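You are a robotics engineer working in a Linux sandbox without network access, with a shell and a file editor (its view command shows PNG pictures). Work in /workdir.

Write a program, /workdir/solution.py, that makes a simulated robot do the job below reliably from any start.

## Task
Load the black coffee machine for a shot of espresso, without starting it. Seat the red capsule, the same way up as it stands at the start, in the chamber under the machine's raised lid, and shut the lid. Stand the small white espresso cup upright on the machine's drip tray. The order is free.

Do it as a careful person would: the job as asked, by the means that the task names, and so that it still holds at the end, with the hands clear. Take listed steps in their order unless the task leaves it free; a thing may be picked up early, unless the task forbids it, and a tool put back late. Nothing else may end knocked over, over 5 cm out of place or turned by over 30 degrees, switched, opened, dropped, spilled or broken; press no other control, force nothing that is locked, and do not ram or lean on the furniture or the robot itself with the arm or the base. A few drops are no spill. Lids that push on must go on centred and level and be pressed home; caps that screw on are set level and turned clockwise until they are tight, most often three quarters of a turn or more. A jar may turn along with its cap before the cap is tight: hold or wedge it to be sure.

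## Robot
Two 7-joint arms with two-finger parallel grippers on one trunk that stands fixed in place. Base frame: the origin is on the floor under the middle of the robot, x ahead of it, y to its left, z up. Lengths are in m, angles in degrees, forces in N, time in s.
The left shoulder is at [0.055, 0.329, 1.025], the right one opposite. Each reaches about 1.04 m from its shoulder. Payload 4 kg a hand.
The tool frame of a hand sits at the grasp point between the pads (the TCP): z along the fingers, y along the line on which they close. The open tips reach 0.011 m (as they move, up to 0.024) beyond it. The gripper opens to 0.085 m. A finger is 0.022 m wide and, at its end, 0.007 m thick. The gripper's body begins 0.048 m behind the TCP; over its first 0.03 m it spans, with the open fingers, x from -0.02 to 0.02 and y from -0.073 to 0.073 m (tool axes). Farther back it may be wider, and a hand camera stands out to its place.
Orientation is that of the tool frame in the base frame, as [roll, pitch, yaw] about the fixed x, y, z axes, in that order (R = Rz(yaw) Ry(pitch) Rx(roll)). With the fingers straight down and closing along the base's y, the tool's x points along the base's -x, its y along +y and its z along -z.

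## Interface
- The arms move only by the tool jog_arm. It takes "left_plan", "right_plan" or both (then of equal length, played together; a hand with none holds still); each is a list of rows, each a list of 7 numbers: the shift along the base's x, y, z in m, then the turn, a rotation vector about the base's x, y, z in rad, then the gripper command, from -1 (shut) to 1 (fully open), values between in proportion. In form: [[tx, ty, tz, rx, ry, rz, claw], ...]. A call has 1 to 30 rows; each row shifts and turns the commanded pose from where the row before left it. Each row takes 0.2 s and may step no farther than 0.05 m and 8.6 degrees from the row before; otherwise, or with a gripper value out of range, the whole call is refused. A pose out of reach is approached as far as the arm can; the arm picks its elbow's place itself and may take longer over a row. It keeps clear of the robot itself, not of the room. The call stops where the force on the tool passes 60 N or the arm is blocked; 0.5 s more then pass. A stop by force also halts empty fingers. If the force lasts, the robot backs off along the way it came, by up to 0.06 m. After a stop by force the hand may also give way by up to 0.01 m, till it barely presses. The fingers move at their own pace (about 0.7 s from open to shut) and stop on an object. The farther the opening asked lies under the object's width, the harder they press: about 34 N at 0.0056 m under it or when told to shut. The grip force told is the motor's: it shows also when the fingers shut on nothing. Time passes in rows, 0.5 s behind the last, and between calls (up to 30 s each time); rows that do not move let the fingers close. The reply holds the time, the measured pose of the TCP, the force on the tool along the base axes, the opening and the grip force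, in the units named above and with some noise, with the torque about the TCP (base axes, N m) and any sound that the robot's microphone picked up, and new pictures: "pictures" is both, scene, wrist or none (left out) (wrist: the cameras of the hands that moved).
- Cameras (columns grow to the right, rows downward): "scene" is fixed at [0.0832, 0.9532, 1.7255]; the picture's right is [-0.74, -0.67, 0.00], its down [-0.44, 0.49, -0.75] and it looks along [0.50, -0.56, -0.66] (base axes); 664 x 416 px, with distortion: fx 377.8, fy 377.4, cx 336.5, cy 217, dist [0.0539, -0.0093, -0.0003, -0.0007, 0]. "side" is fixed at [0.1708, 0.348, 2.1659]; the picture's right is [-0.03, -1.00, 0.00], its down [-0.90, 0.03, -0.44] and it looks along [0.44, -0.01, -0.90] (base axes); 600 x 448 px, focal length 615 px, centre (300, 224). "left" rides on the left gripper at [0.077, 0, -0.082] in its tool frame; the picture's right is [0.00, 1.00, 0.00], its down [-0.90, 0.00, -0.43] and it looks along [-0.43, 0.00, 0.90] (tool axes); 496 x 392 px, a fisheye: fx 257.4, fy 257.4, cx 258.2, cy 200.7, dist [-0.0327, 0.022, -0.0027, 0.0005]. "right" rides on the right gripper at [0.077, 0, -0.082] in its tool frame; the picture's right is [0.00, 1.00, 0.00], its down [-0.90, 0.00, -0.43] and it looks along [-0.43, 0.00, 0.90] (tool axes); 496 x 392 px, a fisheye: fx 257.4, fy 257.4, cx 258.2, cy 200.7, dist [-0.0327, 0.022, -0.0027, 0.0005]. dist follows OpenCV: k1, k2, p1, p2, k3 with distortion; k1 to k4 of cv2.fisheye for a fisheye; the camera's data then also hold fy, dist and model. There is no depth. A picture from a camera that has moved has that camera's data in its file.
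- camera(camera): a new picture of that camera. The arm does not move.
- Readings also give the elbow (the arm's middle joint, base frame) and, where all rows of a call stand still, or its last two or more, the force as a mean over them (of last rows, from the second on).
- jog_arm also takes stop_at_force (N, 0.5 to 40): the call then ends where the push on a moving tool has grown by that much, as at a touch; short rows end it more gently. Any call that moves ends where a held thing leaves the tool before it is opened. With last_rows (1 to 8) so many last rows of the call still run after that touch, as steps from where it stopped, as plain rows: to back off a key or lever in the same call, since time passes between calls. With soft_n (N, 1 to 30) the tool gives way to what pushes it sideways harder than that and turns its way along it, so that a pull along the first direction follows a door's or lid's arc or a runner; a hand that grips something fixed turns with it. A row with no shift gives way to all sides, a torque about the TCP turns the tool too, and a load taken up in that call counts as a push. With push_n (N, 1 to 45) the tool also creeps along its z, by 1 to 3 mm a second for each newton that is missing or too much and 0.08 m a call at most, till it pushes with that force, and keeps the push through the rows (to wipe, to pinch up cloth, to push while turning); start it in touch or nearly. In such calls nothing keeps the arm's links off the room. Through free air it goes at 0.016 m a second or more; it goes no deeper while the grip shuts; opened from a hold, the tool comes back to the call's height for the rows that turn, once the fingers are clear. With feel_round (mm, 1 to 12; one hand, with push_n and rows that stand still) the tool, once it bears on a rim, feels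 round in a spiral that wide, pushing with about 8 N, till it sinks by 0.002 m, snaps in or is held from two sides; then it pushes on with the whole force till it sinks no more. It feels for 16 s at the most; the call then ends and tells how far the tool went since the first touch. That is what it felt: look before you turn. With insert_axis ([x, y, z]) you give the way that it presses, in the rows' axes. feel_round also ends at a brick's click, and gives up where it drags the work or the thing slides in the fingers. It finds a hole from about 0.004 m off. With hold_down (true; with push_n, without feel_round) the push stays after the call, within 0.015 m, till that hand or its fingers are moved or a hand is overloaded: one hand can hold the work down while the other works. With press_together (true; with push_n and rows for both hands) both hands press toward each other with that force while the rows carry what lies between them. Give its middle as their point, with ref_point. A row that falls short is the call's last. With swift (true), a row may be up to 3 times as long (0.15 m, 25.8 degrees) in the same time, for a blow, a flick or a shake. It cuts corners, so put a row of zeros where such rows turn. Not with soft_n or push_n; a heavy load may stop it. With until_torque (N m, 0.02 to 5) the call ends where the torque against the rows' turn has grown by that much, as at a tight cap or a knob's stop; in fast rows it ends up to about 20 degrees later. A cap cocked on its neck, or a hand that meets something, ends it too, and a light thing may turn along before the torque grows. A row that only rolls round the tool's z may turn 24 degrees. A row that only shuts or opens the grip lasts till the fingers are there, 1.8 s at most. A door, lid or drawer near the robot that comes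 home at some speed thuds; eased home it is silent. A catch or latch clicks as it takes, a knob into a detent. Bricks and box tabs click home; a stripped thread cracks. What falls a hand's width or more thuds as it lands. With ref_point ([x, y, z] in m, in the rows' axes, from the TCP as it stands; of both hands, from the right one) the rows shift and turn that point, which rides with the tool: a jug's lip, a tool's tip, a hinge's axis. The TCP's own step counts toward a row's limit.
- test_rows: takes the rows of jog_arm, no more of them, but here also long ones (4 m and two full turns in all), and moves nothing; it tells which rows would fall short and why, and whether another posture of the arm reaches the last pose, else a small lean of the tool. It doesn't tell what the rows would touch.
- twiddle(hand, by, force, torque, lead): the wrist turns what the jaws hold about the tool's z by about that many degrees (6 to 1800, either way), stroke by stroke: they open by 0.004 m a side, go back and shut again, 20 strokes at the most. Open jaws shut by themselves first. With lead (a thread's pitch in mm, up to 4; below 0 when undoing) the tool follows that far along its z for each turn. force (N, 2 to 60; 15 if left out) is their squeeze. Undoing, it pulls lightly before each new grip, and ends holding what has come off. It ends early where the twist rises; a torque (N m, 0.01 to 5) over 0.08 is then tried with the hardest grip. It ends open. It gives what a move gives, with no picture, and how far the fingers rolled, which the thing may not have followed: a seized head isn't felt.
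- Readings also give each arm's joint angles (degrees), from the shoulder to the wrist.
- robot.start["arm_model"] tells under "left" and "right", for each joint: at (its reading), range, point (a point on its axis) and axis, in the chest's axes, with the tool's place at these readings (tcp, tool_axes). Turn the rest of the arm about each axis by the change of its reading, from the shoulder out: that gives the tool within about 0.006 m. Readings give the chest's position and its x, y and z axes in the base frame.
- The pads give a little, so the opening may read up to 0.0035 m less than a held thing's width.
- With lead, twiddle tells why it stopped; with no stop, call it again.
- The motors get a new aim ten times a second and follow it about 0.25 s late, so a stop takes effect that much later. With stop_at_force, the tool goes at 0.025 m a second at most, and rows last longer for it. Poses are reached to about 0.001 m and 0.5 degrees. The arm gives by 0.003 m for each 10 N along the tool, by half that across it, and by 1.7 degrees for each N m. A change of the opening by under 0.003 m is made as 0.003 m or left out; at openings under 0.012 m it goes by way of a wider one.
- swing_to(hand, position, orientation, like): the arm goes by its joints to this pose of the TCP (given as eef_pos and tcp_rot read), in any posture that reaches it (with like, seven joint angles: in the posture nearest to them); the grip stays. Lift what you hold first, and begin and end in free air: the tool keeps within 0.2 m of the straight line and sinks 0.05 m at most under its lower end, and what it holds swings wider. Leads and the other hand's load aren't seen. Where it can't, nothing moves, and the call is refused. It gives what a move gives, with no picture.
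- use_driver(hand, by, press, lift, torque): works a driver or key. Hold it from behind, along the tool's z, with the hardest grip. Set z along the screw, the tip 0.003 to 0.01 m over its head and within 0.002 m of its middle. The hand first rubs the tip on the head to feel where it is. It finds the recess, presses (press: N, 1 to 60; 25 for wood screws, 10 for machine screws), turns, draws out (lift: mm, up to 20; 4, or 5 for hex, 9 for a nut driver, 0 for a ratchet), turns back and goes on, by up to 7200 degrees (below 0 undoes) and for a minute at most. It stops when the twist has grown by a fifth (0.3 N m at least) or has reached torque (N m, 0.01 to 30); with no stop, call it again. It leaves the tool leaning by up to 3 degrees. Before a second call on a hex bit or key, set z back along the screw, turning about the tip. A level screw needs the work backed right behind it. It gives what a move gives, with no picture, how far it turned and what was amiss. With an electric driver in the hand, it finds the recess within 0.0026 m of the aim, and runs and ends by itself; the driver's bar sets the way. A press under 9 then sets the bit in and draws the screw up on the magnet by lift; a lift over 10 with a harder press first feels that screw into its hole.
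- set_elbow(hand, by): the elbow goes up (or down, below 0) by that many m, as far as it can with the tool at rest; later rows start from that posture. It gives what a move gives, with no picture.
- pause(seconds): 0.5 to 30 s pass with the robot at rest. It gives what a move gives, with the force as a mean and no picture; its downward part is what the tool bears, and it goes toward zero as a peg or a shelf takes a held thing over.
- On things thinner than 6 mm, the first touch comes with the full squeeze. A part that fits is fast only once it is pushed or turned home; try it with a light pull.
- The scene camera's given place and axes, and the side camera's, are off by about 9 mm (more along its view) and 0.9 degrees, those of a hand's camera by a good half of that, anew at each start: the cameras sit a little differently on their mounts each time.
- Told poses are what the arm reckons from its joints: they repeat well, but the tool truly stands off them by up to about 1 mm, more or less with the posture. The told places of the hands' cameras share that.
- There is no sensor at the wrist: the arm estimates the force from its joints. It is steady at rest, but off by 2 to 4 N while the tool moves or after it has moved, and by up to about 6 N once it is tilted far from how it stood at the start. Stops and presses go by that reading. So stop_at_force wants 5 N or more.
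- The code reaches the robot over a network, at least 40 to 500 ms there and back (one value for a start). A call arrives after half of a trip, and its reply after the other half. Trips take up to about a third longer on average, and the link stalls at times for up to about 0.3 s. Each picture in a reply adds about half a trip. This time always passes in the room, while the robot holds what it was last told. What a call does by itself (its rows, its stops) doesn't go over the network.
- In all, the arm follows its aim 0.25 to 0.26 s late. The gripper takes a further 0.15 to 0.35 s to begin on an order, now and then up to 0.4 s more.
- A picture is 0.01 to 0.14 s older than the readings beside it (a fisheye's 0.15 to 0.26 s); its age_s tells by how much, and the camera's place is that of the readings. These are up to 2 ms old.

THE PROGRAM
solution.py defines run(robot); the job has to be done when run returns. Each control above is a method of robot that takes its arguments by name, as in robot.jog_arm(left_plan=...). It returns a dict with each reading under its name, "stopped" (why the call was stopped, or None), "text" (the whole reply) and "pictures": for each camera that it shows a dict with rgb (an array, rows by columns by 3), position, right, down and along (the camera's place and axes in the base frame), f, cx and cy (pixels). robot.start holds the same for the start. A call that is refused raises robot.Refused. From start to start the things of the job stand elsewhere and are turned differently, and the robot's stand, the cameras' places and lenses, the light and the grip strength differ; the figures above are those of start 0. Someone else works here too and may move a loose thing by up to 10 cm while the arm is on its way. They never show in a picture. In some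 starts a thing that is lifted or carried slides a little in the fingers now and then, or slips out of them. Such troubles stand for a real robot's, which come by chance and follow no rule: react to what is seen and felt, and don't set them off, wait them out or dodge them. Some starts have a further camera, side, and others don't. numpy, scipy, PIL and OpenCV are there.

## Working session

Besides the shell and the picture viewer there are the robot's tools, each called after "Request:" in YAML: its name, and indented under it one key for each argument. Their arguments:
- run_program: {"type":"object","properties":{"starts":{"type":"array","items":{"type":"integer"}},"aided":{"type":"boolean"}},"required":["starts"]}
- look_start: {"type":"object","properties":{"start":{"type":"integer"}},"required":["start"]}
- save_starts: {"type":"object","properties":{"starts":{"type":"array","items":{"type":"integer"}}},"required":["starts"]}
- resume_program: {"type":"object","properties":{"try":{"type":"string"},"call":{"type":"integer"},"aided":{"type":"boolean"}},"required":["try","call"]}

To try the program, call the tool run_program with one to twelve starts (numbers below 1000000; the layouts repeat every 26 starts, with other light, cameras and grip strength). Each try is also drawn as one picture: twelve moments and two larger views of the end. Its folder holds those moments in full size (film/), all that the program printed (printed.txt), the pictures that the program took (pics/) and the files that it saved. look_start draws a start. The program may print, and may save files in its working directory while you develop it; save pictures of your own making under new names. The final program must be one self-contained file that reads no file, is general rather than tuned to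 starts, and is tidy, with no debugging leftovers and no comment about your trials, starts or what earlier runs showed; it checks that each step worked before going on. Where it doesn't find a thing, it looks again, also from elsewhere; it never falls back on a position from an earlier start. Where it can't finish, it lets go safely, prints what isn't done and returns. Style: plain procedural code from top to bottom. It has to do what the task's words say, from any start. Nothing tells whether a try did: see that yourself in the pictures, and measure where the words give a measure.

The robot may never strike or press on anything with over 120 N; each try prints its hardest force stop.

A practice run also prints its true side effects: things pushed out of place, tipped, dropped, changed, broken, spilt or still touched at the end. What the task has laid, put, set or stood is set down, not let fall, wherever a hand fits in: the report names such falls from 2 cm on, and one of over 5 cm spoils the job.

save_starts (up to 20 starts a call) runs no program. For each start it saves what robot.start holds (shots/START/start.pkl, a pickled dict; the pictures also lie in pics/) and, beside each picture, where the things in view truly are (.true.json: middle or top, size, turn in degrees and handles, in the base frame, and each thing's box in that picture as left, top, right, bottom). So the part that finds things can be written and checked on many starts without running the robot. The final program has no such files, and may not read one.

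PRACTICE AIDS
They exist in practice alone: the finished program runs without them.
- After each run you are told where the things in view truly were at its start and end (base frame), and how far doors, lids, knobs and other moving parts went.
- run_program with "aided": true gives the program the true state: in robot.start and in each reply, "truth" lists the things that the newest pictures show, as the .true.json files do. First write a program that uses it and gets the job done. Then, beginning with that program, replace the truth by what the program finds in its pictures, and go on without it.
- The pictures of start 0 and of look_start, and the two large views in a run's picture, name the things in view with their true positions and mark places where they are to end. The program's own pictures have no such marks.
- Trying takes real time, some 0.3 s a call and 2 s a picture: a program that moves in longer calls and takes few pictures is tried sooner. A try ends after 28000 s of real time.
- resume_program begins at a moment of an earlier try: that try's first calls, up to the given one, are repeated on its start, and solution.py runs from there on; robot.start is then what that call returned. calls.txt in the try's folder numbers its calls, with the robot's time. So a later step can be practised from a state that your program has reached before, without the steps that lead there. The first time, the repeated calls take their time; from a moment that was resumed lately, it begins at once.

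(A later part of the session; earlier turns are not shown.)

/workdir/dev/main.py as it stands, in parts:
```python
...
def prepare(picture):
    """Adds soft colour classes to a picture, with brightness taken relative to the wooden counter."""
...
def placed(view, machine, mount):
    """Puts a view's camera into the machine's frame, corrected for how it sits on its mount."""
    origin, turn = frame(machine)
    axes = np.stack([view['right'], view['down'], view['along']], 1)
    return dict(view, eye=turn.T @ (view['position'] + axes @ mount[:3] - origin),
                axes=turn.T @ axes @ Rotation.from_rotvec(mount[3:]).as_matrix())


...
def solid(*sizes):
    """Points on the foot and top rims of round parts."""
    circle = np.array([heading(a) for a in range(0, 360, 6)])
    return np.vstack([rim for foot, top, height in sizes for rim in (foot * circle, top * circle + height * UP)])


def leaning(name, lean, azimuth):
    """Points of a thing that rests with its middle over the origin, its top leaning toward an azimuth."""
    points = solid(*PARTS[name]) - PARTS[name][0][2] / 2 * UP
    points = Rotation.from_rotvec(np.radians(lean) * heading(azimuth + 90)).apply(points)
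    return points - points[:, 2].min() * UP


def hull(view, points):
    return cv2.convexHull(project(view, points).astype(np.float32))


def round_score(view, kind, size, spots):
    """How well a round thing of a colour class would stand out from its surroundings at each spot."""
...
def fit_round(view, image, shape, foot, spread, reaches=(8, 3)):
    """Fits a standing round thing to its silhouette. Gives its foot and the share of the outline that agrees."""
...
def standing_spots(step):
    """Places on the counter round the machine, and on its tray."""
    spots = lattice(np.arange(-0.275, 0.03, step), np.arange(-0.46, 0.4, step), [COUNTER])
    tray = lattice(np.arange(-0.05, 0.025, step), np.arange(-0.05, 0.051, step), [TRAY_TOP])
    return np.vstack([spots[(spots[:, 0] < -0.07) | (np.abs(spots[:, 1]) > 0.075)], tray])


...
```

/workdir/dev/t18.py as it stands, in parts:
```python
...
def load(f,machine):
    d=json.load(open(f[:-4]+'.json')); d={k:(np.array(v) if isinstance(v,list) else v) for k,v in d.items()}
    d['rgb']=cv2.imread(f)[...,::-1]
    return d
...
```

Request:
run_program:
  starts: [500,501,502,503,504,505,506,507]
  aided: true

```text
start 500: the program ran to its end; ended at 71 s after 37 calls; force stops 0; side effects: espresso cup tipped; picture: runs/036_start500/film.png
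truly, at the start (base frame, m): coffee capsule middle [0.703, 0.474, 0.933], turned -95.0 degrees; capsule chamber top [0.821, 0.38, 1.11], turned 0.0 degrees; capsule lid middle [0.857, 0.38, 1.195], turned to 62.0 degrees (shut 0.0, open 80.0); espresso cup middle [0.612, 0.144, 0.949], turned -159.0 degrees; coffee machine drip tray top [0.812, 0.38, 0.936], turned 0.0 degrees; hob four zone key middle [0.624, -0.355, 0.926], slid to -0.0 (shut 0.0, open 0.002); hob three zone key middle [0.624, -0.315, 0.926], slid to -0.0 (shut 0.0, open 0.002); hob two zone key middle [0.624, -0.275, 0.926], slid to -0.0 (shut 0.0, open 0.002); coffee capsule middle [0.645, 0.32, 0.933], turned 0.0 degrees; hob one zone key middle [0.624, -0.235, 0.926], slid to -0.0 (shut 0.0, open 0.002); hob plus key middle [0.624, -0.175, 0.926], slid to -0.0 (shut 0.0, open 0.002); oven temperature dial middle [0.564, -0.375, 0.82], turned to 0.0 degrees (shut 0.0, open 260.0); hob minus key middle [0.624, -0.135, 0.926], slid to -0.0 (shut 0.0, open 0.002); hob power key middle [0.624, -0.095, 0.926], slid to -0.0 (shut 0.0, open 0.002)
truly, at the end (base frame, m): coffee capsule middle [0.703, 0.474, 0.933], turned -95.0 degrees; capsule chamber top [0.821, 0.38, 1.11], turned 0.0 degrees; capsule lid middle [0.857, 0.38, 1.195], turned to 62.0 degrees (shut 0.0, open 80.0); espresso cup middle [0.771, 0.13, 0.94], turned 5.0 degrees; coffee machine drip tray top [0.812, 0.38, 0.936], turned 0.0 degrees; hob four zone key middle [0.624, -0.355, 0.926], slid to -0.0 (shut 0.0, open 0.002); hob three zone key middle [0.624, -0.315, 0.926], slid to -0.0 (shut 0.0, open 0.002); hob two zone key middle [0.624, -0.275, 0.926], slid to -0.0 (shut 0.0, open 0.002); hob one zone key middle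 [0.624, -0.235, 0.926], slid to -0.0 (shut 0.0, open 0.002); hob plus key middle [0.624, -0.175, 0.926], slid to -0.0 (shut 0.0, open 0.002); oven temperature dial middle [0.564, -0.375, 0.82], turned to 0.0 degrees (shut 0.0, open 260.0); coffee capsule middle [0.645, 0.32, 0.933], turned 0.0 degrees; hob minus key middle [0.624, -0.135, 0.926], slid to -0.0 (shut 0.0, open 0.002); hob power key middle [0.624, -0.095, 0.926], slid to -0.0 (shut 0.0, open 0.002); used capsule pot middle [0.8, 0.245, 0.995], turned 0.0 degrees; oven mode dial middle [0.564, -0.035, 0.82], turned to 0.0 degrees (shut 0.0, open 270.0)
truly, parts that move: capsule lid turns from 0 (shut) to 80 (open) degrees: 62 at the start, 62 to 62 on the way, 62 at the end; hob four zone key slides from 0 (shut) to 2 (open) mm: -0 at the start, -0 to -0 on the way, -0 at the end; hob three zone key slides from 0 (shut) to 2 (open) mm: -0 at the start, -0 to -0 on the way, -0 at the end; hob two zone key slides from 0 (shut) to 2 (open) mm: -0 at the start, -0 to -0 on the way, -0 at the end; hob one zone key slides from 0 (shut) to 2 (open) mm: -0 at the start, -0 to -0 on the way, -0 at the end; hob plus key slides from 0 (shut) to 2 (open) mm: -0 at the start, -0 to -0 on the way, -0 at the end; oven temperature dial turns from 0 (shut) to 260 (open) degrees: 0 at the start, 0 to 0 on the way, 0 at the end; hob minus key slides from 0 (shut) to 2 (open) mm: -0 at the start, -0 to -0 on the way, -0 at the end

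start 501: the program ran to its end; ended at 32 s after 18 calls; force stops 0; side effects: espresso cup is still touched; picture: runs/036_start501/film.png
truly, at the start (base frame, m): coffee capsule middle [0.587, 0.555, 0.933], turned -133.0 degrees; capsule chamber top [0.821, 0.43, 1.11], turned 0.0 degrees; capsule lid middle [0.857, 0.43, 1.195], turned to 62.0 degrees (shut 0.0, open 80.0); espresso cup middle [0.646, 0.287, 0.949], turned 1.0 degrees; coffee machine drip tray top [0.812, 0.43, 0.936], turned 0.0 degrees; hob four zone key middle [0.624, -0.305, 0.926], slid to -0.0 (shut 0.0, open 0.002); hob three zone key middle [0.624, -0.265, 0.926], slid to -0.0 (shut 0.0, open 0.002); hob two zone key middle [0.624, -0.225, 0.926], slid to -0.0 (shut 0.0, open 0.002); hob one zone key middle [0.624, -0.185, 0.926], slid to -0.0 (shut 0.0, open 0.002); oven temperature dial middle [0.564, -0.325, 0.82], turned to 0.0 degrees (shut 0.0, open 260.0); hob plus key middle [0.624, -0.125, 0.926], slid to -0.0 (shut 0.0, open 0.002); hob minus key middle [0.624, -0.085, 0.926], slid to -0.0 (shut 0.0, open 0.002); tap spout middle [0.279, 1.067, 1.192], turned to 0.0 degrees (shut 0.0, open 60.0); hob power key middle [0.624, -0.045, 0.926], slid to -0.0 (shut 0.0, open 0.002)
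truly, at the end (base frame, m): coffee capsule middle [0.587, 0.555, 0.933], turned -133.0 degrees; capsule chamber top [0.821, 0.43, 1.11], turned 0.0 degrees; capsule lid middle [0.857, 0.43, 1.195], turned to 62.0 degrees (shut 0.0, open 80.0); espresso cup middle [0.648, 0.287, 0.991], turned 1.0 degrees; coffee machine drip tray top [0.812, 0.43, 0.936], turned 0.0 degrees; coffee capsule middle [0.645, 0.37, 0.933], turned 0.0 degrees; used capsule pot middle [0.8, 0.295, 0.995], turned 0.0 degrees; kitchen roll middle [0.93, 0.25, 1.04], turned 0.0 degrees; kitchen roll holder middle [0.93, 0.25, 1.057], turned 0.0 degrees; hob four zone key middle [0.624, -0.305, 0.926], slid to -0.0 (shut 0.0, open 0.002); capsule coffee machine middle [0.933, 0.43, 1.03], turned -90.0 degrees; hob three zone key middle [0.624, -0.265, 0.926], slid to -0.0 (shut 0.0, open 0.002); hob two zone key middle [0.624, -0.225, 0.926], slid to -0.0 (shut 0.0, open 0.002); oven mode dial middle [0.564, 0.015, 0.82], turned to 0.0 degrees (shut 0.0, open 270.0); hob power key middle [0.624, -0.045, 0.926], slid to -0.0 (shut 0.0, open 0.002); coffee key middle [0.92, 0.43, 1.137], slid to -0.0 (shut 0.0, open 0.002)
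truly, parts that move: capsule lid turns from 0 (shut) to 80 (open) degrees: 62 at the start, 62 to 62 on the way, 62 at the end; hob four zone key slides from 0 (shut) to 2 (open) mm: -0 at the start, -0 to -0 on the way, -0 at the end; hob three zone key slides from 0 (shut) to 2 (open) mm: -0 at the start, -0 to -0 on the way, -0 at the end; hob two zone key slides from 0 (shut) to 2 (open) mm: -0 at the start, -0 to -0 on the way, -0 at the end; hob one zone key slides from 0 (shut) to 2 (open) mm: -0 at the start, -0 to -0 on the way, -0 at the end; oven temperature dial turns from 0 (shut) to 260 (open) degrees: 0 at the start, 0 to 0 on the way, 0 at the end; hob plus key slides from 0 (shut) to 2 (open) mm: -0 at the start, -0 to -0 on the way, -0 at the end; hob minus key slides from 0 (shut) to 2 (open) mm: -0 at the start, -0 to -0 on the way, -0 at the end

start 502: the program ran to its end; ended at 84 s after 41 calls; force stops 0; side effects: espresso cup tipped; picture: runs/036_start502/film.png
truly, at the start (base frame, m): coffee capsule middle [0.77, -0.172, 0.933], turned -51.0 degrees; capsule chamber top [0.849, -0.312, 1.11], turned -45.0 degrees; capsule lid middle [0.874, -0.337, 1.195], turned to 62.0 degrees (shut 0.0, open 80.0); espresso cup middle [0.544, -0.36, 0.949], turned 112.0 degrees; coffee machine drip tray top [0.843, -0.305, 0.936], turned -45.0 degrees; hob power key middle [0.374, -0.508, 0.926], slid to -0.0 (shut 0.0, open 0.002); hob minus key middle [0.346, -0.537, 0.926], slid to -0.0 (shut 0.0, open 0.002); hob plus key middle [0.317, -0.565, 0.926], slid to -0.0 (shut 0.0, open 0.002); oven mode dial middle [0.374, -0.423, 0.82], turned to 0.0 degrees (shut 0.0, open 270.0); hob one zone key middle [0.275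, -0.607, 0.926], slid to -0.0 (shut 0.0, open 0.002); coffee capsule middle [0.682, -0.23, 0.933], turned -45.0 degrees; hob two zone key middle [0.247, -0.636, 0.926], slid to -0.0 (shut 0.0, open 0.002); used capsule pot middle [0.739, -0.392, 0.995], turned -45.0 degrees; hob three zone key middle [0.218, -0.664, 0.926], slid to -0.0 (shut 0.0, open 0.002); hob four zone key middle [0.19, -0.692, 0.926], slid to -0.0 (shut 0.0, open 0.002)
truly, at the end (base frame, m): coffee capsule middle [0.77, -0.172, 0.933], turned -51.0 degrees; capsule chamber top [0.849, -0.312, 1.11], turned -45.0 degrees; capsule lid middle [0.874, -0.337, 1.195], turned to 62.0 degrees (shut 0.0, open 80.0); espresso cup middle [0.549, -0.453, 0.942], turned -138.0 degrees; coffee machine drip tray top [0.843, -0.305, 0.936], turned -45.0 degrees; coffee capsule middle [0.682, -0.23, 0.933], turned -45.0 degrees; hob power key middle [0.374, -0.508, 0.926], slid to -0.0 (shut 0.0, open 0.002); used capsule pot middle [0.739, -0.392, 0.995], turned -45.0 degrees; hob minus key middle [0.346, -0.537, 0.926], slid to -0.0 (shut 0.0, open 0.002); oven mode dial middle [0.374, -0.423, 0.82], turned to 0.0 degrees (shut 0.0, open 270.0); hob plus key middle [0.317, -0.565, 0.926], slid to -0.0 (shut 0.0, open 0.002)
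truly, parts that move: capsule lid turns from 0 (shut) to 80 (open) degrees: 62 at the start, 62 to 62 on the way, 62 at the end; hob power key slides from 0 (shut) to 2 (open) mm: -0 at the start, -0 to -0 on the way, -0 at the end; hob minus key slides from 0 (shut) to 2 (open) mm: -0 at the start, -0 to -0 on the way, -0 at the end; hob plus key slides from 0 (shut) to 2 (open) mm: -0 at the start, -0 to -0 on the way, -0 at the end; oven mode dial turns from 0 (shut) to 270 (open) degrees: 0 at the start, 0 to 0 on the way, 0 at the end; hob one zone key slides from 0 (shut) to 2 (open) mm: -0 at the start, -0 to -0 on the way, -0 at the end; hob two zone key slides from 0 (shut) to 2 (open) mm: -0 at the start, -0 to -0 on the way, -0 at the end; hob three zone key slides from 0 (shut) to 2 (open) mm: -0 at the start, -0 to -0 on the way, -0 at the end

start 503: the program ran to its end; ended at 36 s after 18 calls; force stops 0; side effects: espresso cup is still touched; picture: runs/036_start503/film.png
truly, at the start (base frame, m): coffee capsule middle [0.625, 0.424, 0.933], turned -72.0 degrees; capsule chamber top [0.821, 0.38, 1.11], turned 0.0 degrees; capsule lid middle [0.857, 0.38, 1.195], turned to 62.0 degrees (shut 0.0, open 80.0); espresso cup middle [0.732, 0.125, 0.949], turned -18.0 degrees; coffee machine drip tray top [0.812, 0.38, 0.936], turned 0.0 degrees; hob four zone key middle [0.624, -0.355, 0.926], slid to -0.0 (shut 0.0, open 0.002); hob three zone key middle [0.624, -0.315, 0.926], slid to -0.0 (shut 0.0, open 0.002); hob two zone key middle [0.624, -0.275, 0.926], slid to -0.0 (shut 0.0, open 0.002); coffee capsule middle [0.645, 0.32, 0.933], turned 0.0 degrees; hob one zone key middle [0.624, -0.235, 0.926], slid to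 -0.0 (shut 0.0, open 0.002); hob plus key middle [0.624, -0.175, 0.926], slid to -0.0 (shut 0.0, open 0.002); oven temperature dial middle [0.564, -0.375, 0.82], turned to 0.0 degrees (shut 0.0, open 260.0); hob minus key middle [0.624, -0.135, 0.926], slid to -0.0 (shut 0.0, open 0.002); hob power key middle [0.624, -0.095, 0.926], slid to -0.0 (shut 0.0, open 0.002)
truly, at the end (base frame, m): coffee capsule middle [0.625, 0.424, 0.933], turned -72.0 degrees; capsule chamber top [0.821, 0.38, 1.11], turned 0.0 degrees; capsule lid middle [0.857, 0.38, 1.195], turned to 62.0 degrees (shut 0.0, open 80.0); espresso cup middle [0.732, 0.124, 0.993], turned -18.0 degrees; coffee machine drip tray top [0.812, 0.38, 0.936], turned 0.0 degrees; used capsule pot middle [0.8, 0.245, 0.995], turned 0.0 degrees; coffee capsule middle [0.645, 0.32, 0.933], turned 0.0 degrees; kitchen roll middle [0.93, 0.2, 1.04], turned 0.0 degrees; kitchen roll holder middle [0.93, 0.2, 1.057], turned 0.0 degrees; hob power key middle [0.624, -0.095, 0.926], slid to -0.0 (shut 0.0, open 0.002); hob minus key middle [0.624, -0.135, 0.926], slid to -0.0 (shut 0.0, open 0.002); oven mode dial middle [0.564, -0.035, 0.82], turned to 0.0 degrees (shut 0.0, open 270.0); hob four zone key middle [0.624, -0.355, 0.926], slid to -0.0 (shut 0.0, open 0.002); hob three zone key middle [0.624, -0.315, 0.926], slid to -0.0 (shut 0.0, open 0.002); capsule coffee machine middle [0.933, 0.38, 1.03], turned -90.0 degrees; slotted spoon middle [1.038, 0.107, 1.067], turned -45.0 degrees
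truly, parts that move: capsule lid turns from 0 (shut) to 80 (open) degrees: 62 at the start, 62 to 62 on the way, 62 at the end; hob four zone key slides from 0 (shut) to 2 (open) mm: -0 at the start, -0 to -0 on the way, -0 at the end; hob three zone key slides from 0 (shut) to 2 (open) mm: -0 at the start, -0 to -0 on the way, -0 at the end; hob two zone key slides from 0 (shut) to 2 (open) mm: -0 at the start, -0 to -0 on the way, -0 at the end; hob one zone key slides from 0 (shut) to 2 (open) mm: -0 at the start, -0 to -0 on the way, -0 at the end; hob plus key slides from 0 (shut) to 2 (open) mm: -0 at the start, -0 to -0 on the way, -0 at the end; oven temperature dial turns from 0 (shut) to 260 (open) degrees: 0 at the start, 0 to 0 on the way, 0 at the end; hob minus key slides from 0 (shut) to 2 (open) mm: -0 at the start, -0 to -0 on the way, -0 at the end

start 504: the program ran to its end; ended at 83 s after 41 calls; force stops 0; side effects: espresso cup tipped; picture: runs/036_start504/film.png
truly, at the start (base frame, m): coffee capsule middle [0.595, 0.429, 0.933], turned 99.0 degrees; capsule chamber top [0.821, 0.28, 1.11], turned 0.0 degrees; capsule lid middle [0.857, 0.28, 1.195], turned to 62.0 degrees (shut 0.0, open 80.0); espresso cup middle [0.68, 0.325, 0.949], turned 168.0 degrees; coffee machine drip tray top [0.812, 0.28, 0.936], turned 0.0 degrees; tap spout middle [0.279, 0.917, 1.192], turned to 0.0 degrees (shut 0.0, open 60.0); hob one zone key middle [0.624, -0.335, 0.926], slid to -0.0 (shut 0.0, open 0.002); hob two zone key middle [0.624, -0.375, 0.926], slid to -0.0 (shut 0.0, open 0.002); hob plus key middle [0.624, -0.275, 0.926], slid to -0.0 (shut 0.0, open 0.002); hob three zone key middle [0.624, -0.415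, 0.926], slid to -0.0 (shut 0.0, open 0.002); hob minus key middle [0.624, -0.235, 0.926], slid to -0.0 (shut 0.0, open 0.002); hob four zone key middle [0.624, -0.455, 0.926], slid to -0.0 (shut 0.0, open 0.002); hob power key middle [0.624, -0.195, 0.926], slid to -0.0 (shut 0.0, open 0.002); hot tap middle [0.216, 0.995, 0.993], turned to 0.0 degrees (shut 0.0, open 85.0); oven temperature dial middle [0.564, -0.475, 0.82], turned to 0.0 degrees (shut 0.0, open 260.0); cold tap middle [0.343, 0.995, 0.993], turned to 0.0 degrees (shut 0.0, open 85.0)
truly, at the end (base frame, m): coffee capsule middle [0.595, 0.429, 0.933], turned 99.0 degrees; capsule chamber top [0.821, 0.28, 1.11], turned 0.0 degrees; capsule lid middle [0.857, 0.28, 1.195], turned to 62.0 degrees (shut 0.0, open 80.0); espresso cup middle [0.753, 0.346, 0.946], turned -25.0 degrees; coffee machine drip tray top [0.812, 0.28, 0.936], turned 0.0 degrees; hob one zone key middle [0.624, -0.335, 0.926], slid to -0.0 (shut 0.0, open 0.002); hob two zone key middle [0.624, -0.375, 0.926], slid to -0.0 (shut 0.0, open 0.002); hob plus key middle [0.624, -0.275, 0.926], slid to -0.0 (shut 0.0, open 0.002); hob three zone key middle [0.624, -0.415, 0.926], slid to -0.0 (shut 0.0, open 0.002); hob minus key middle [0.624, -0.235, 0.926], slid to -0.0 (shut 0.0, open 0.002); hob four zone key middle [0.624, -0.455, 0.926], slid to -0.0 (shut 0.0, open 0.002); hob power key middle [0.624, -0.195, 0.926], slid to -0.0 (shut 0.0, open 0.002); coffee capsule middle [0.645, 0.22, 0.933], turned 0.0 degrees; oven temperature dial middle [0.564, -0.475, 0.82], turned to 0.0 degrees (shut 0.0, open 260.0); used capsule pot middle [0.8, 0.145, 0.995], turned 0.0 degrees; oven mode dial middle [0.564, -0.135, 0.82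], turned to 0.0 degrees (shut 0.0, open 270.0)
truly, parts that move: capsule lid turns from 0 (shut) to 80 (open) degrees: 62 at the start, 62 to 62 on the way, 62 at the end; tap spout turns from 0 (shut) to 60 (open) degrees: 0 at the start, 0 to 0 on the way, 0 at the end; hob one zone key slides from 0 (shut) to 2 (open) mm: -0 at the start, -0 to -0 on the way, -0 at the end; hob two zone key slides from 0 (shut) to 2 (open) mm: -0 at the start, -0 to -0 on the way, -0 at the end; hob plus key slides from 0 (shut) to 2 (open) mm: -0 at the start, -0 to -0 on the way, -0 at the end; hob three zone key slides from 0 (shut) to 2 (open) mm: -0 at the start, -0 to -0 on the way, -0 at the end; hob minus key slides from 0 (shut) to 2 (open) mm: -0 at the start, -0 to -0 on the way, -0 at the end; hob four zone key slides from 0 (shut) to 2 (open) mm: -0 at the start, -0 to -0 on the way, -0 at the end

start 505: the program ran to its end; ended at 31 s after 18 calls; force stops 0; side effects: espresso cup is still touched; picture: runs/036_start505/film.png
truly, at the start (base frame, m): coffee capsule middle [0.784, -0.185, 0.933], turned 167.0 degrees; capsule chamber top [0.814, -0.347, 1.11], turned -45.0 degrees; capsule lid middle [0.839, -0.372, 1.195], turned to 62.0 degrees (shut 0.0, open 80.0); espresso cup middle [0.575, -0.385, 0.949], turned -61.0 degrees; coffee machine drip tray top [0.808, -0.341, 0.936], turned -45.0 degrees; hob power key middle [0.339, -0.544, 0.926], slid to -0.0 (shut 0.0, open 0.002); hob minus key middle [0.31, -0.572, 0.926], slid to -0.0 (shut 0.0, open 0.002); oven mode dial middle [0.338, -0.459, 0.82], turned to 0.0 degrees (shut 0.0, open 270.0); coffee capsule middle [0.647, -0.265, 0.933], turned -45.0 degrees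; hob plus key middle [0.282, -0.6, 0.926], slid to -0.0 (shut 0.0, open 0.002); used capsule pot middle [0.704, -0.428, 0.995], turned -45.0 degrees; hob one zone key middle [0.24, -0.643, 0.926], slid to -0.0 (shut 0.0, open 0.002); hob two zone key middle [0.211, -0.671, 0.926], slid to -0.0 (shut 0.0, open 0.002)
truly, at the end (base frame, m): coffee capsule middle [0.784, -0.185, 0.933], turned 167.0 degrees; capsule chamber top [0.814, -0.347, 1.11], turned -45.0 degrees; capsule lid middle [0.839, -0.372, 1.195], turned to 62.0 degrees (shut 0.0, open 80.0); espresso cup middle [0.572, -0.387, 0.991], turned -62.0 degrees; coffee machine drip tray top [0.808, -0.341, 0.936], turned -45.0 degrees; used capsule pot middle [0.704, -0.428, 0.995], turned -45.0 degrees; coffee capsule middle [0.647, -0.265, 0.933], turned -45.0 degrees; kitchen roll middle [0.764, -0.552, 1.04], turned -45.0 degrees; kitchen roll holder middle [0.764, -0.552, 1.057], turned -45.0 degrees; hob power key middle [0.339, -0.544, 0.926], slid to -0.0 (shut 0.0, open 0.002); oven mode dial middle [0.338, -0.459, 0.82], turned to 0.0 degrees (shut 0.0, open 270.0); capsule coffee machine middle [0.893, -0.426, 1.03], turned -135.0 degrees; hob minus key middle [0.31, -0.572, 0.926], slid to -0.0 (shut 0.0, open 0.002); coffee key middle [0.884, -0.417, 1.137], slid to -0.0 (shut 0.0, open 0.002); hob plus key middle [0.282, -0.6, 0.926], slid to -0.0 (shut 0.0, open 0.002); spatula middle [0.813, -0.652, 1.082], turned -180.0 degrees
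truly, parts that move: capsule lid turns from 0 (shut) to 80 (open) degrees: 62 at the start, 62 to 62 on the way, 62 at the end; hob power key slides from 0 (shut) to 2 (open) mm: -0 at the start, -0 to -0 on the way, -0 at the end; hob minus key slides from 0 (shut) to 2 (open) mm: -0 at the start, -0 to -0 on the way, -0 at the end; oven mode dial turns from 0 (shut) to 270 (open) degrees: 0 at the start, 0 to 0 on the way, 0 at the end; hob plus key slides from 0 (shut) to 2 (open) mm: -0 at the start, -0 to -0 on the way, -0 at the end; hob one zone key slides from 0 (shut) to 2 (open) mm: -0 at the start, -0 to -0 on the way, -0 at the end; hob two zone key slides from 0 (shut) to 2 (open) mm: -0 at the start, -0 to -0 on the way, -0 at the end; microwave power dial turns from 0 (shut) to 180 (open) degrees: 180 at the start, 180 to 180 on the way, 180 at the end

start 506: the program ran to its end; ended at 74 s after 39 calls; force stops 0; side effects: espresso cup tipped; picture: runs/036_start506/film.png
truly, at the start (base frame, m): coffee capsule middle [0.654, 0.446, 0.933], turned 111.0 degrees; capsule chamber top [0.821, 0.28, 1.11], turned 0.0 degrees; capsule lid middle [0.857, 0.28, 1.195], turned to 62.0 degrees (shut 0.0, open 80.0); espresso cup middle [0.683, 0.123, 0.949], turned 118.0 degrees; coffee machine drip tray top [0.812, 0.28, 0.936], turned 0.0 degrees; hob one zone key middle [0.624, -0.335, 0.926], slid to -0.0 (shut 0.0, open 0.002); hob two zone key middle [0.624, -0.375, 0.926], slid to -0.0 (shut 0.0, open 0.002); hob plus key middle [0.624, -0.275, 0.926], slid to -0.0 (shut 0.0, open 0.002); hob three zone key middle [0.624, -0.415, 0.926], slid to -0.0 (shut 0.0, open 0.002); hob minus key middle [0.624, -0.235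, 0.926], slid to -0.0 (shut 0.0, open 0.002); hob four zone key middle [0.624, -0.455, 0.926], slid to -0.0 (shut 0.0, open 0.002); hob power key middle [0.624, -0.195, 0.926], slid to -0.0 (shut 0.0, open 0.002); coffee capsule middle [0.645, 0.22, 0.933], turned 0.0 degrees; oven temperature dial middle [0.564, -0.475, 0.82], turned to 0.0 degrees (shut 0.0, open 260.0); oven mode dial middle [0.564, -0.135, 0.82], turned to 0.0 degrees (shut 0.0, open 270.0); microwave power dial middle [0.76, 0.526, 1.114], turned to 180.0 degrees (shut 0.0, open 180.0)
truly, at the end (base frame, m): coffee capsule middle [0.654, 0.446, 0.933], turned 111.0 degrees; capsule chamber top [0.821, 0.28, 1.11], turned 0.0 degrees; capsule lid middle [0.857, 0.28, 1.195], turned to 62.0 degrees (shut 0.0, open 80.0); espresso cup middle [0.705, 0.393, 0.94], turned 40.0 degrees; coffee machine drip tray top [0.812, 0.28, 0.936], turned 0.0 degrees; hob one zone key middle [0.624, -0.335, 0.926], slid to -0.0 (shut 0.0, open 0.002); hob two zone key middle [0.624, -0.375, 0.926], slid to -0.0 (shut 0.0, open 0.002); hob plus key middle [0.624, -0.275, 0.926], slid to -0.0 (shut 0.0, open 0.002); hob three zone key middle [0.624, -0.415, 0.926], slid to -0.0 (shut 0.0, open 0.002); hob minus key middle [0.624, -0.235, 0.926], slid to -0.0 (shut 0.0, open 0.002); hob four zone key middle [0.624, -0.455, 0.926], slid to -0.0 (shut 0.0, open 0.002); hob power key middle [0.624, -0.195, 0.926], slid to -0.0 (shut 0.0, open 0.002); coffee capsule middle [0.645, 0.22, 0.933], turned 0.0 degrees; oven temperature dial middle [0.564, -0.475, 0.82], turned to 0.0 degrees (shut 0.0, open 260.0); used capsule pot middle [0.8, 0.145, 0.995], turned 0.0 degrees; oven mode dial middle [0.564, -0.135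, 0.82], turned to 0.0 degrees (shut 0.0, open 270.0)
truly, parts that move: capsule lid turns from 0 (shut) to 80 (open) degrees: 62 at the start, 62 to 62 on the way, 62 at the end; hob one zone key slides from 0 (shut) to 2 (open) mm: -0 at the start, -0 to -0 on the way, -0 at the end; hob two zone key slides from 0 (shut) to 2 (open) mm: -0 at the start, -0 to -0 on the way, -0 at the end; hob plus key slides from 0 (shut) to 2 (open) mm: -0 at the start, -0 to -0 on the way, -0 at the end; hob three zone key slides from 0 (shut) to 2 (open) mm: -0 at the start, -0 to -0 on the way, -0 at the end; hob minus key slides from 0 (shut) to 2 (open) mm: -0 at the start, -0 to -0 on the way, -0 at the end; hob four zone key slides from 0 (shut) to 2 (open) mm: -0 at the start, -0 to -0 on the way, -0 at the end; hob power key slides from 0 (shut) to 2 (open) mm: -0 at the start, -0 to -0 on the way, -0 at the end

start 507: the program ran to its end; ended at 32 s after 18 calls; force stops 0; side effects: espresso cup is still touched; picture: runs/036_start507/film.png
truly, at the start (base frame, m): coffee capsule middle [0.805, -0.114, 0.933], turned -70.0 degrees; capsule chamber top [0.849, -0.312, 1.11], turned -45.0 degrees; capsule lid middle [0.874, -0.337, 1.195], turned to 62.0 degrees (shut 0.0, open 80.0); espresso cup middle [0.509, -0.35, 0.949], turned 2.0 degrees; coffee machine drip tray top [0.843, -0.305, 0.936], turned -45.0 degrees; hob power key middle [0.374, -0.508, 0.926], slid to -0.0 (shut 0.0, open 0.002); hob minus key middle [0.346, -0.537, 0.926], slid to -0.0 (shut 0.0, open 0.002); hob plus key middle [0.317, -0.565, 0.926], slid to -0.0 (shut 0.0, open 0.002); oven mode dial middle [0.374, -0.423, 0.82], turned to 0.0 degrees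 (shut 0.0, open 270.0); hob one zone key middle [0.275, -0.607, 0.926], slid to -0.0 (shut 0.0, open 0.002); coffee capsule middle [0.682, -0.23, 0.933], turned -45.0 degrees; hob two zone key middle [0.247, -0.636, 0.926], slid to -0.0 (shut 0.0, open 0.002); used capsule pot middle [0.739, -0.392, 0.995], turned -45.0 degrees; hob three zone key middle [0.218, -0.664, 0.926], slid to -0.0 (shut 0.0, open 0.002); hob four zone key middle [0.19, -0.692, 0.926], slid to -0.0 (shut 0.0, open 0.002)
truly, at the end (base frame, m): coffee capsule middle [0.805, -0.114, 0.933], turned -70.0 degrees; capsule chamber top [0.849, -0.312, 1.11], turned -45.0 degrees; capsule lid middle [0.874, -0.337, 1.195], turned to 62.0 degrees (shut 0.0, open 80.0); espresso cup middle [0.509, -0.352, 0.992], turned 3.0 degrees; coffee machine drip tray top [0.843, -0.305, 0.936], turned -45.0 degrees; hob power key middle [0.374, -0.508, 0.926], slid to -0.0 (shut 0.0, open 0.002); oven mode dial middle [0.374, -0.423, 0.82], turned to 0.0 degrees (shut 0.0, open 270.0); coffee capsule middle [0.682, -0.23, 0.933], turned -45.0 degrees; hob minus key middle [0.346, -0.537, 0.926], slid to -0.0 (shut 0.0, open 0.002); used capsule pot middle [0.739, -0.392, 0.995], turned -45.0 degrees; hob plus key middle [0.317, -0.565, 0.926], slid to -0.0 (shut 0.0, open 0.002); hob one zone key middle [0.275, -0.607, 0.926], slid to -0.0 (shut 0.0, open 0.002); kitchen roll middle [0.799, -0.516, 1.04], turned -45.0 degrees; kitchen roll holder middle [0.799, -0.516, 1.057], turned -45.0 degrees; hob two zone key middle [0.247, -0.636, 0.926], slid to -0.0 (shut 0.0, open 0.002); capsule coffee machine middle [0.928, -0.391, 1.03], turned -135.0 degrees
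truly, parts that move: capsule lid turns from 0 (shut) to 80 (open) degrees: 62 at the start, 62 to 62 on the way, 62 at the end; hob power key slides from 0 (shut) to 2 (open) mm: -0 at the start, -0 to -0 on the way, -0 at the end; hob minus key slides from 0 (shut) to 2 (open) mm: -0 at the start, -0 to -0 on the way, -0 at the end; hob plus key slides from 0 (shut) to 2 (open) mm: -0 at the start, -0 to -0 on the way, -0 at the end; oven mode dial turns from 0 (shut) to 270 (open) degrees: 0 at the start, 0 to 0 on the way, 0 at the end; hob one zone key slides from 0 (shut) to 2 (open) mm: -0 at the start, -0 to -0 on the way, -0 at the end; hob two zone key slides from 0 (shut) to 2 (open) mm: -0 at the start, -0 to -0 on the way, -0 at the end; hob three zone key slides from 0 (shut) to 2 (open) mm: -0 at the start, -0 to -0 on the way, -0 at the end
```

```bash
cd /workdir && grep -h DROP runs/036_*/log.txt; cd dev && cat > t19.py <<'EOF'
import pickle, numpy as np, glob, types, cv2, time
m=types.ModuleType('m'); m.LOG=lambda *a:None; exec(open('main.py').read(), m.__dict__)
ims=[]
for f in sorted(glob.glob('../runs/036_*/pics.pkl')):
    P=[p for p in pickle.load(open(f,'rb')) if p['tag']=='lying']
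    row=[]
    for p in P:
        v=m.placed(m.prepare(p['pic']),p['machine'],p['mount'])
        spots=m.standing_spots(.003); g=spots[m.round_score(v,'white',m.CUP,spots).argmax()]
        foot,ag=m.fit_round(v,v['blue'],m.solid(m.CUP),g,[.01,.01,1e-5])
        R=[(*m.fit_round(v,v['blue'],m.leaning('cup',85,a),foot,[.01,.01,1e-5],(16,6,3))[::-1],a) for a in range(-180,180,10)]
        R.sort(key=lambda r:-r[0]); print(f[8:20],p['here'].round(2),foot.round(3),round(ag,2),[(round(float(r[0]),2),r[2]) for r in R[:5]],R[0][1].round(3))
        im=cv2.resize(p['pic']['rgb'].copy(),None,fx=2,fy=2); h=m.hull(v,m.leaning('cup',85,R[0][2])+R[0][1]); cv2.polylines(im,[((h+.5)*2).astype(np.int32)],True,(255,0,0),1)
        c=np.clip((h.mean((0,1))*2).astype(int),0,[990,780]); im=np.pad(im,((130,130),(130,130),(0,0))); row.append(im[c[1]:c[1]+260,c[0]:c[0]+260])
    if row: ims.append(np.hstack(row+[0*row[0]]*(7-len(row))))
cv2.imwrite('z.png',np.vstack(ims)[...,::-1])
EOF
python3 t19.py
```

```text
DROP laid 106 ([-0.05,-0.249,0.94] 85 5)
DROP nowhere
DROP laid 161 ([-0.114,-0.31,0.943] 85 -94)
DROP nowhere
DROP laid -123 ([-0.102,0.085,0.963] 85 -24)
DROP nowhere
DROP laid -66 ([-0.117,0.112,0.94] 85 40)
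DROP nowhere
036_start500 [-0.36 -0.06  1.21  1.73 45.1 ] [-0.085 -0.244  0.92 ] 0.42 [(0.98, 90), (0.85, 100), (0.75, -80), (0.69, -70), (0.69, 80)] [-0.067 -0.249  0.92 ]
036_start500 [-0.33  0.14  1.21  1.68 34.8 ] [-0.074 -0.24   0.92 ] 0.38 [(0.94, 90), (0.94, 100), (0.75, -80), (0.75, 80), (0.73, -90)] [-0.066 -0.249  0.92 ]
036_start500 [-0.33 -0.24  1.21  1.78 34.9 ] [-0.078 -0.251  0.92 ] 0.38 [(0.85, 90), (0.67, 100), (0.65, -100), (0.6, -90), (0.58, -80)] [-0.067 -0.25   0.92 ]
036_start502 [-1.1000e-01 -3.1000e-01  1.0200e+00  1.6118e+02 -9.7000e+00] [-0.125 -0.293  0.92 ] 0.25 [(0.58, -180), (0.38, 170), (0.35, 20), (0.33, -30), (0.33, 80)] [-0.116 -0.291  0.92 ]
036_start502 [-0.11 -0.31  1.02 20.75 19.8 ] [-0.11  -0.295  0.92 ] 0.33 [(0.83, -180), (0.44, 10), (0.42, -10), (0.42, 170), (0.38, 0)] [-0.112 -0.293  0.92 ]
036_start502 [-0.13 -0.33  1.02 50.54 63.2 ] [-0.119 -0.304  0.92 ] 0.35 [(0.83, -180), (0.5, 170), (0.44, -20), (0.4, 80), (0.38, -170)] [-0.114 -0.292  0.92 ]
036_start502 [-0.13 -0.31  1.02 -9.49 62.7 ] [-0.119 -0.296  0.92 ] 0.23 [(0.85, -180), (0.5, 80), (0.48, 170), (0.42, -170), (0.42, 0)] [-0.113 -0.293  0.92 ]
036_start502 [-0.36 -0.06  1.21 20.65 44.8 ] [-0.118 -0.284  0.92 ] 0.4 [(0.92, -180), (0.92, 170), (0.75, -170), (0.75, -10), (0.69, 10)] [-0.112 -0.294  0.92 ]
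036_start502 [-0.33 -0.24  1.21 20.84 35.1 ] [-0.119 -0.292  0.92 ] 0.6 [(0.96, -180), (0.77, -10), (0.77, 170), (0.71, -170), (0.71, 10)] [-0.113 -0.293  0.92 ]
036_start504 [-1.0000e-01  8.0000e-02  1.0200e+00 -1.2267e+02 -1.0200e+01] [-0.094  0.054  0.92 ] 0.1 [(0.42, -110), (0.38, -120), (0.35, 150), (0.33, -40), (0.29, 50)] [-0.089  0.07   0.92 ]
036_start504 [-0.1   0.09  1.02 -1.66 20.5 ] [-0.037 -0.083  0.92 ] 0.19 [(0.29, 0), (0.29, 30), (0.27, -10), (0.25, -180), (0.25, -110)] [-0.036 -0.074  0.92 ]
036_start504 [-0.12  0.08  1.02 28.42 62.9 ] [-0.088  0.071  0.92 ] 0.31 [(0.69, -110), (0.5, -120), (0.42, 60), (0.4, 70), (0.38, -130)] [-0.085  0.073  0.92 ]
036_start504 [ -0.12   0.09   1.02 -31.68  62.9 ] [-0.093  0.077  0.92 ] 0.21 [(0.69, -110), (0.52, -120), (0.44, 60), (0.35, 80), (0.31, 50)] [-0.085  0.072  0.92 ]
036_start504 [-0.36 -0.06  1.21 -1.62 45.2 ] [-0.096  0.071  0.92 ] 0.44 [(0.94, -120), (0.92, -110), (0.75, 60), (0.71, -130), (0.71, 70)] [-0.086  0.072  0.92 ]
036_start504 [-0.33  0.14  1.21 -1.85 34.7 ] [-0.08   0.069  0.92 ] 0.44 [(0.98, -120), (0.94, -110), (0.69, 80), (0.65, 150), (0.62, 140)] [-0.086  0.073  0.92 ]
036_start504 [-0.33 -0.24  1.21 -1.68 34.8 ] [-0.091  0.063  0.92 ] 0.73 [(0.96, -110), (0.88, -120), (0.71, 50), (0.69, -100), (0.69, 60)] [-0.087  0.07   0.92 ]
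036_start506 [ -0.12   0.11   1.02 -66.38 -10.3 ] [-0.122  0.102  0.92 ] 0.1 [(0.67, -50), (0.52, -40), (0.5, 150), (0.48, -30), (0.38, 120)] [-0.129  0.1    0.92 ]
036_start506 [-0.12  0.11  1.02 -1.65 20.  ] [-0.12   0.105  0.92 ] 0.27 [(0.83, -50), (0.46, -40), (0.42, -150), (0.4, 130), (0.4, 140)] [-0.129  0.101  0.92 ]
036_start506 [-0.14  0.1   1.02 28.5  63.  ] [-0.129  0.103  0.92 ] 0.29 [(0.92, -50), (0.4, -140), (0.4, 120), (0.38, -40), (0.38, 140)] [-0.129  0.103  0.92 ]
036_start506 [ -0.13   0.12   1.02 -32.    62.9 ] [-0.135  0.1    0.92 ] 0.38 [(0.9, -50), (0.52, 120), (0.42, -40), (0.35, -130), (0.35, -60)] [-0.129  0.102  0.92 ]
036_start506 [-0.36 -0.06  1.21 -1.52 45.1 ] [-0.138  0.096  0.92 ] 0.54 [(0.9, -50), (0.75, -40), (0.65, 130), (0.6, -60), (0.56, -30)] [-0.127  0.102  0.92 ]
036_start506 [-0.33  0.14  1.21 -1.81 35.2 ] [-0.13   0.102  0.92 ] 0.44 [(0.96, -50), (0.81, -40), (0.67, 130), (0.62, -60), (0.62, 120)] [-0.128  0.102  0.92 ]
036_start506 [-0.33 -0.24  1.21 -1.79 34.9 ] [-0.144  0.087  0.92 ] 0.52 [(0.98, -50), (0.85, -60), (0.83, -40), (0.75, 130), (0.73, 120)] [-0.129  0.1    0.92 ]
```

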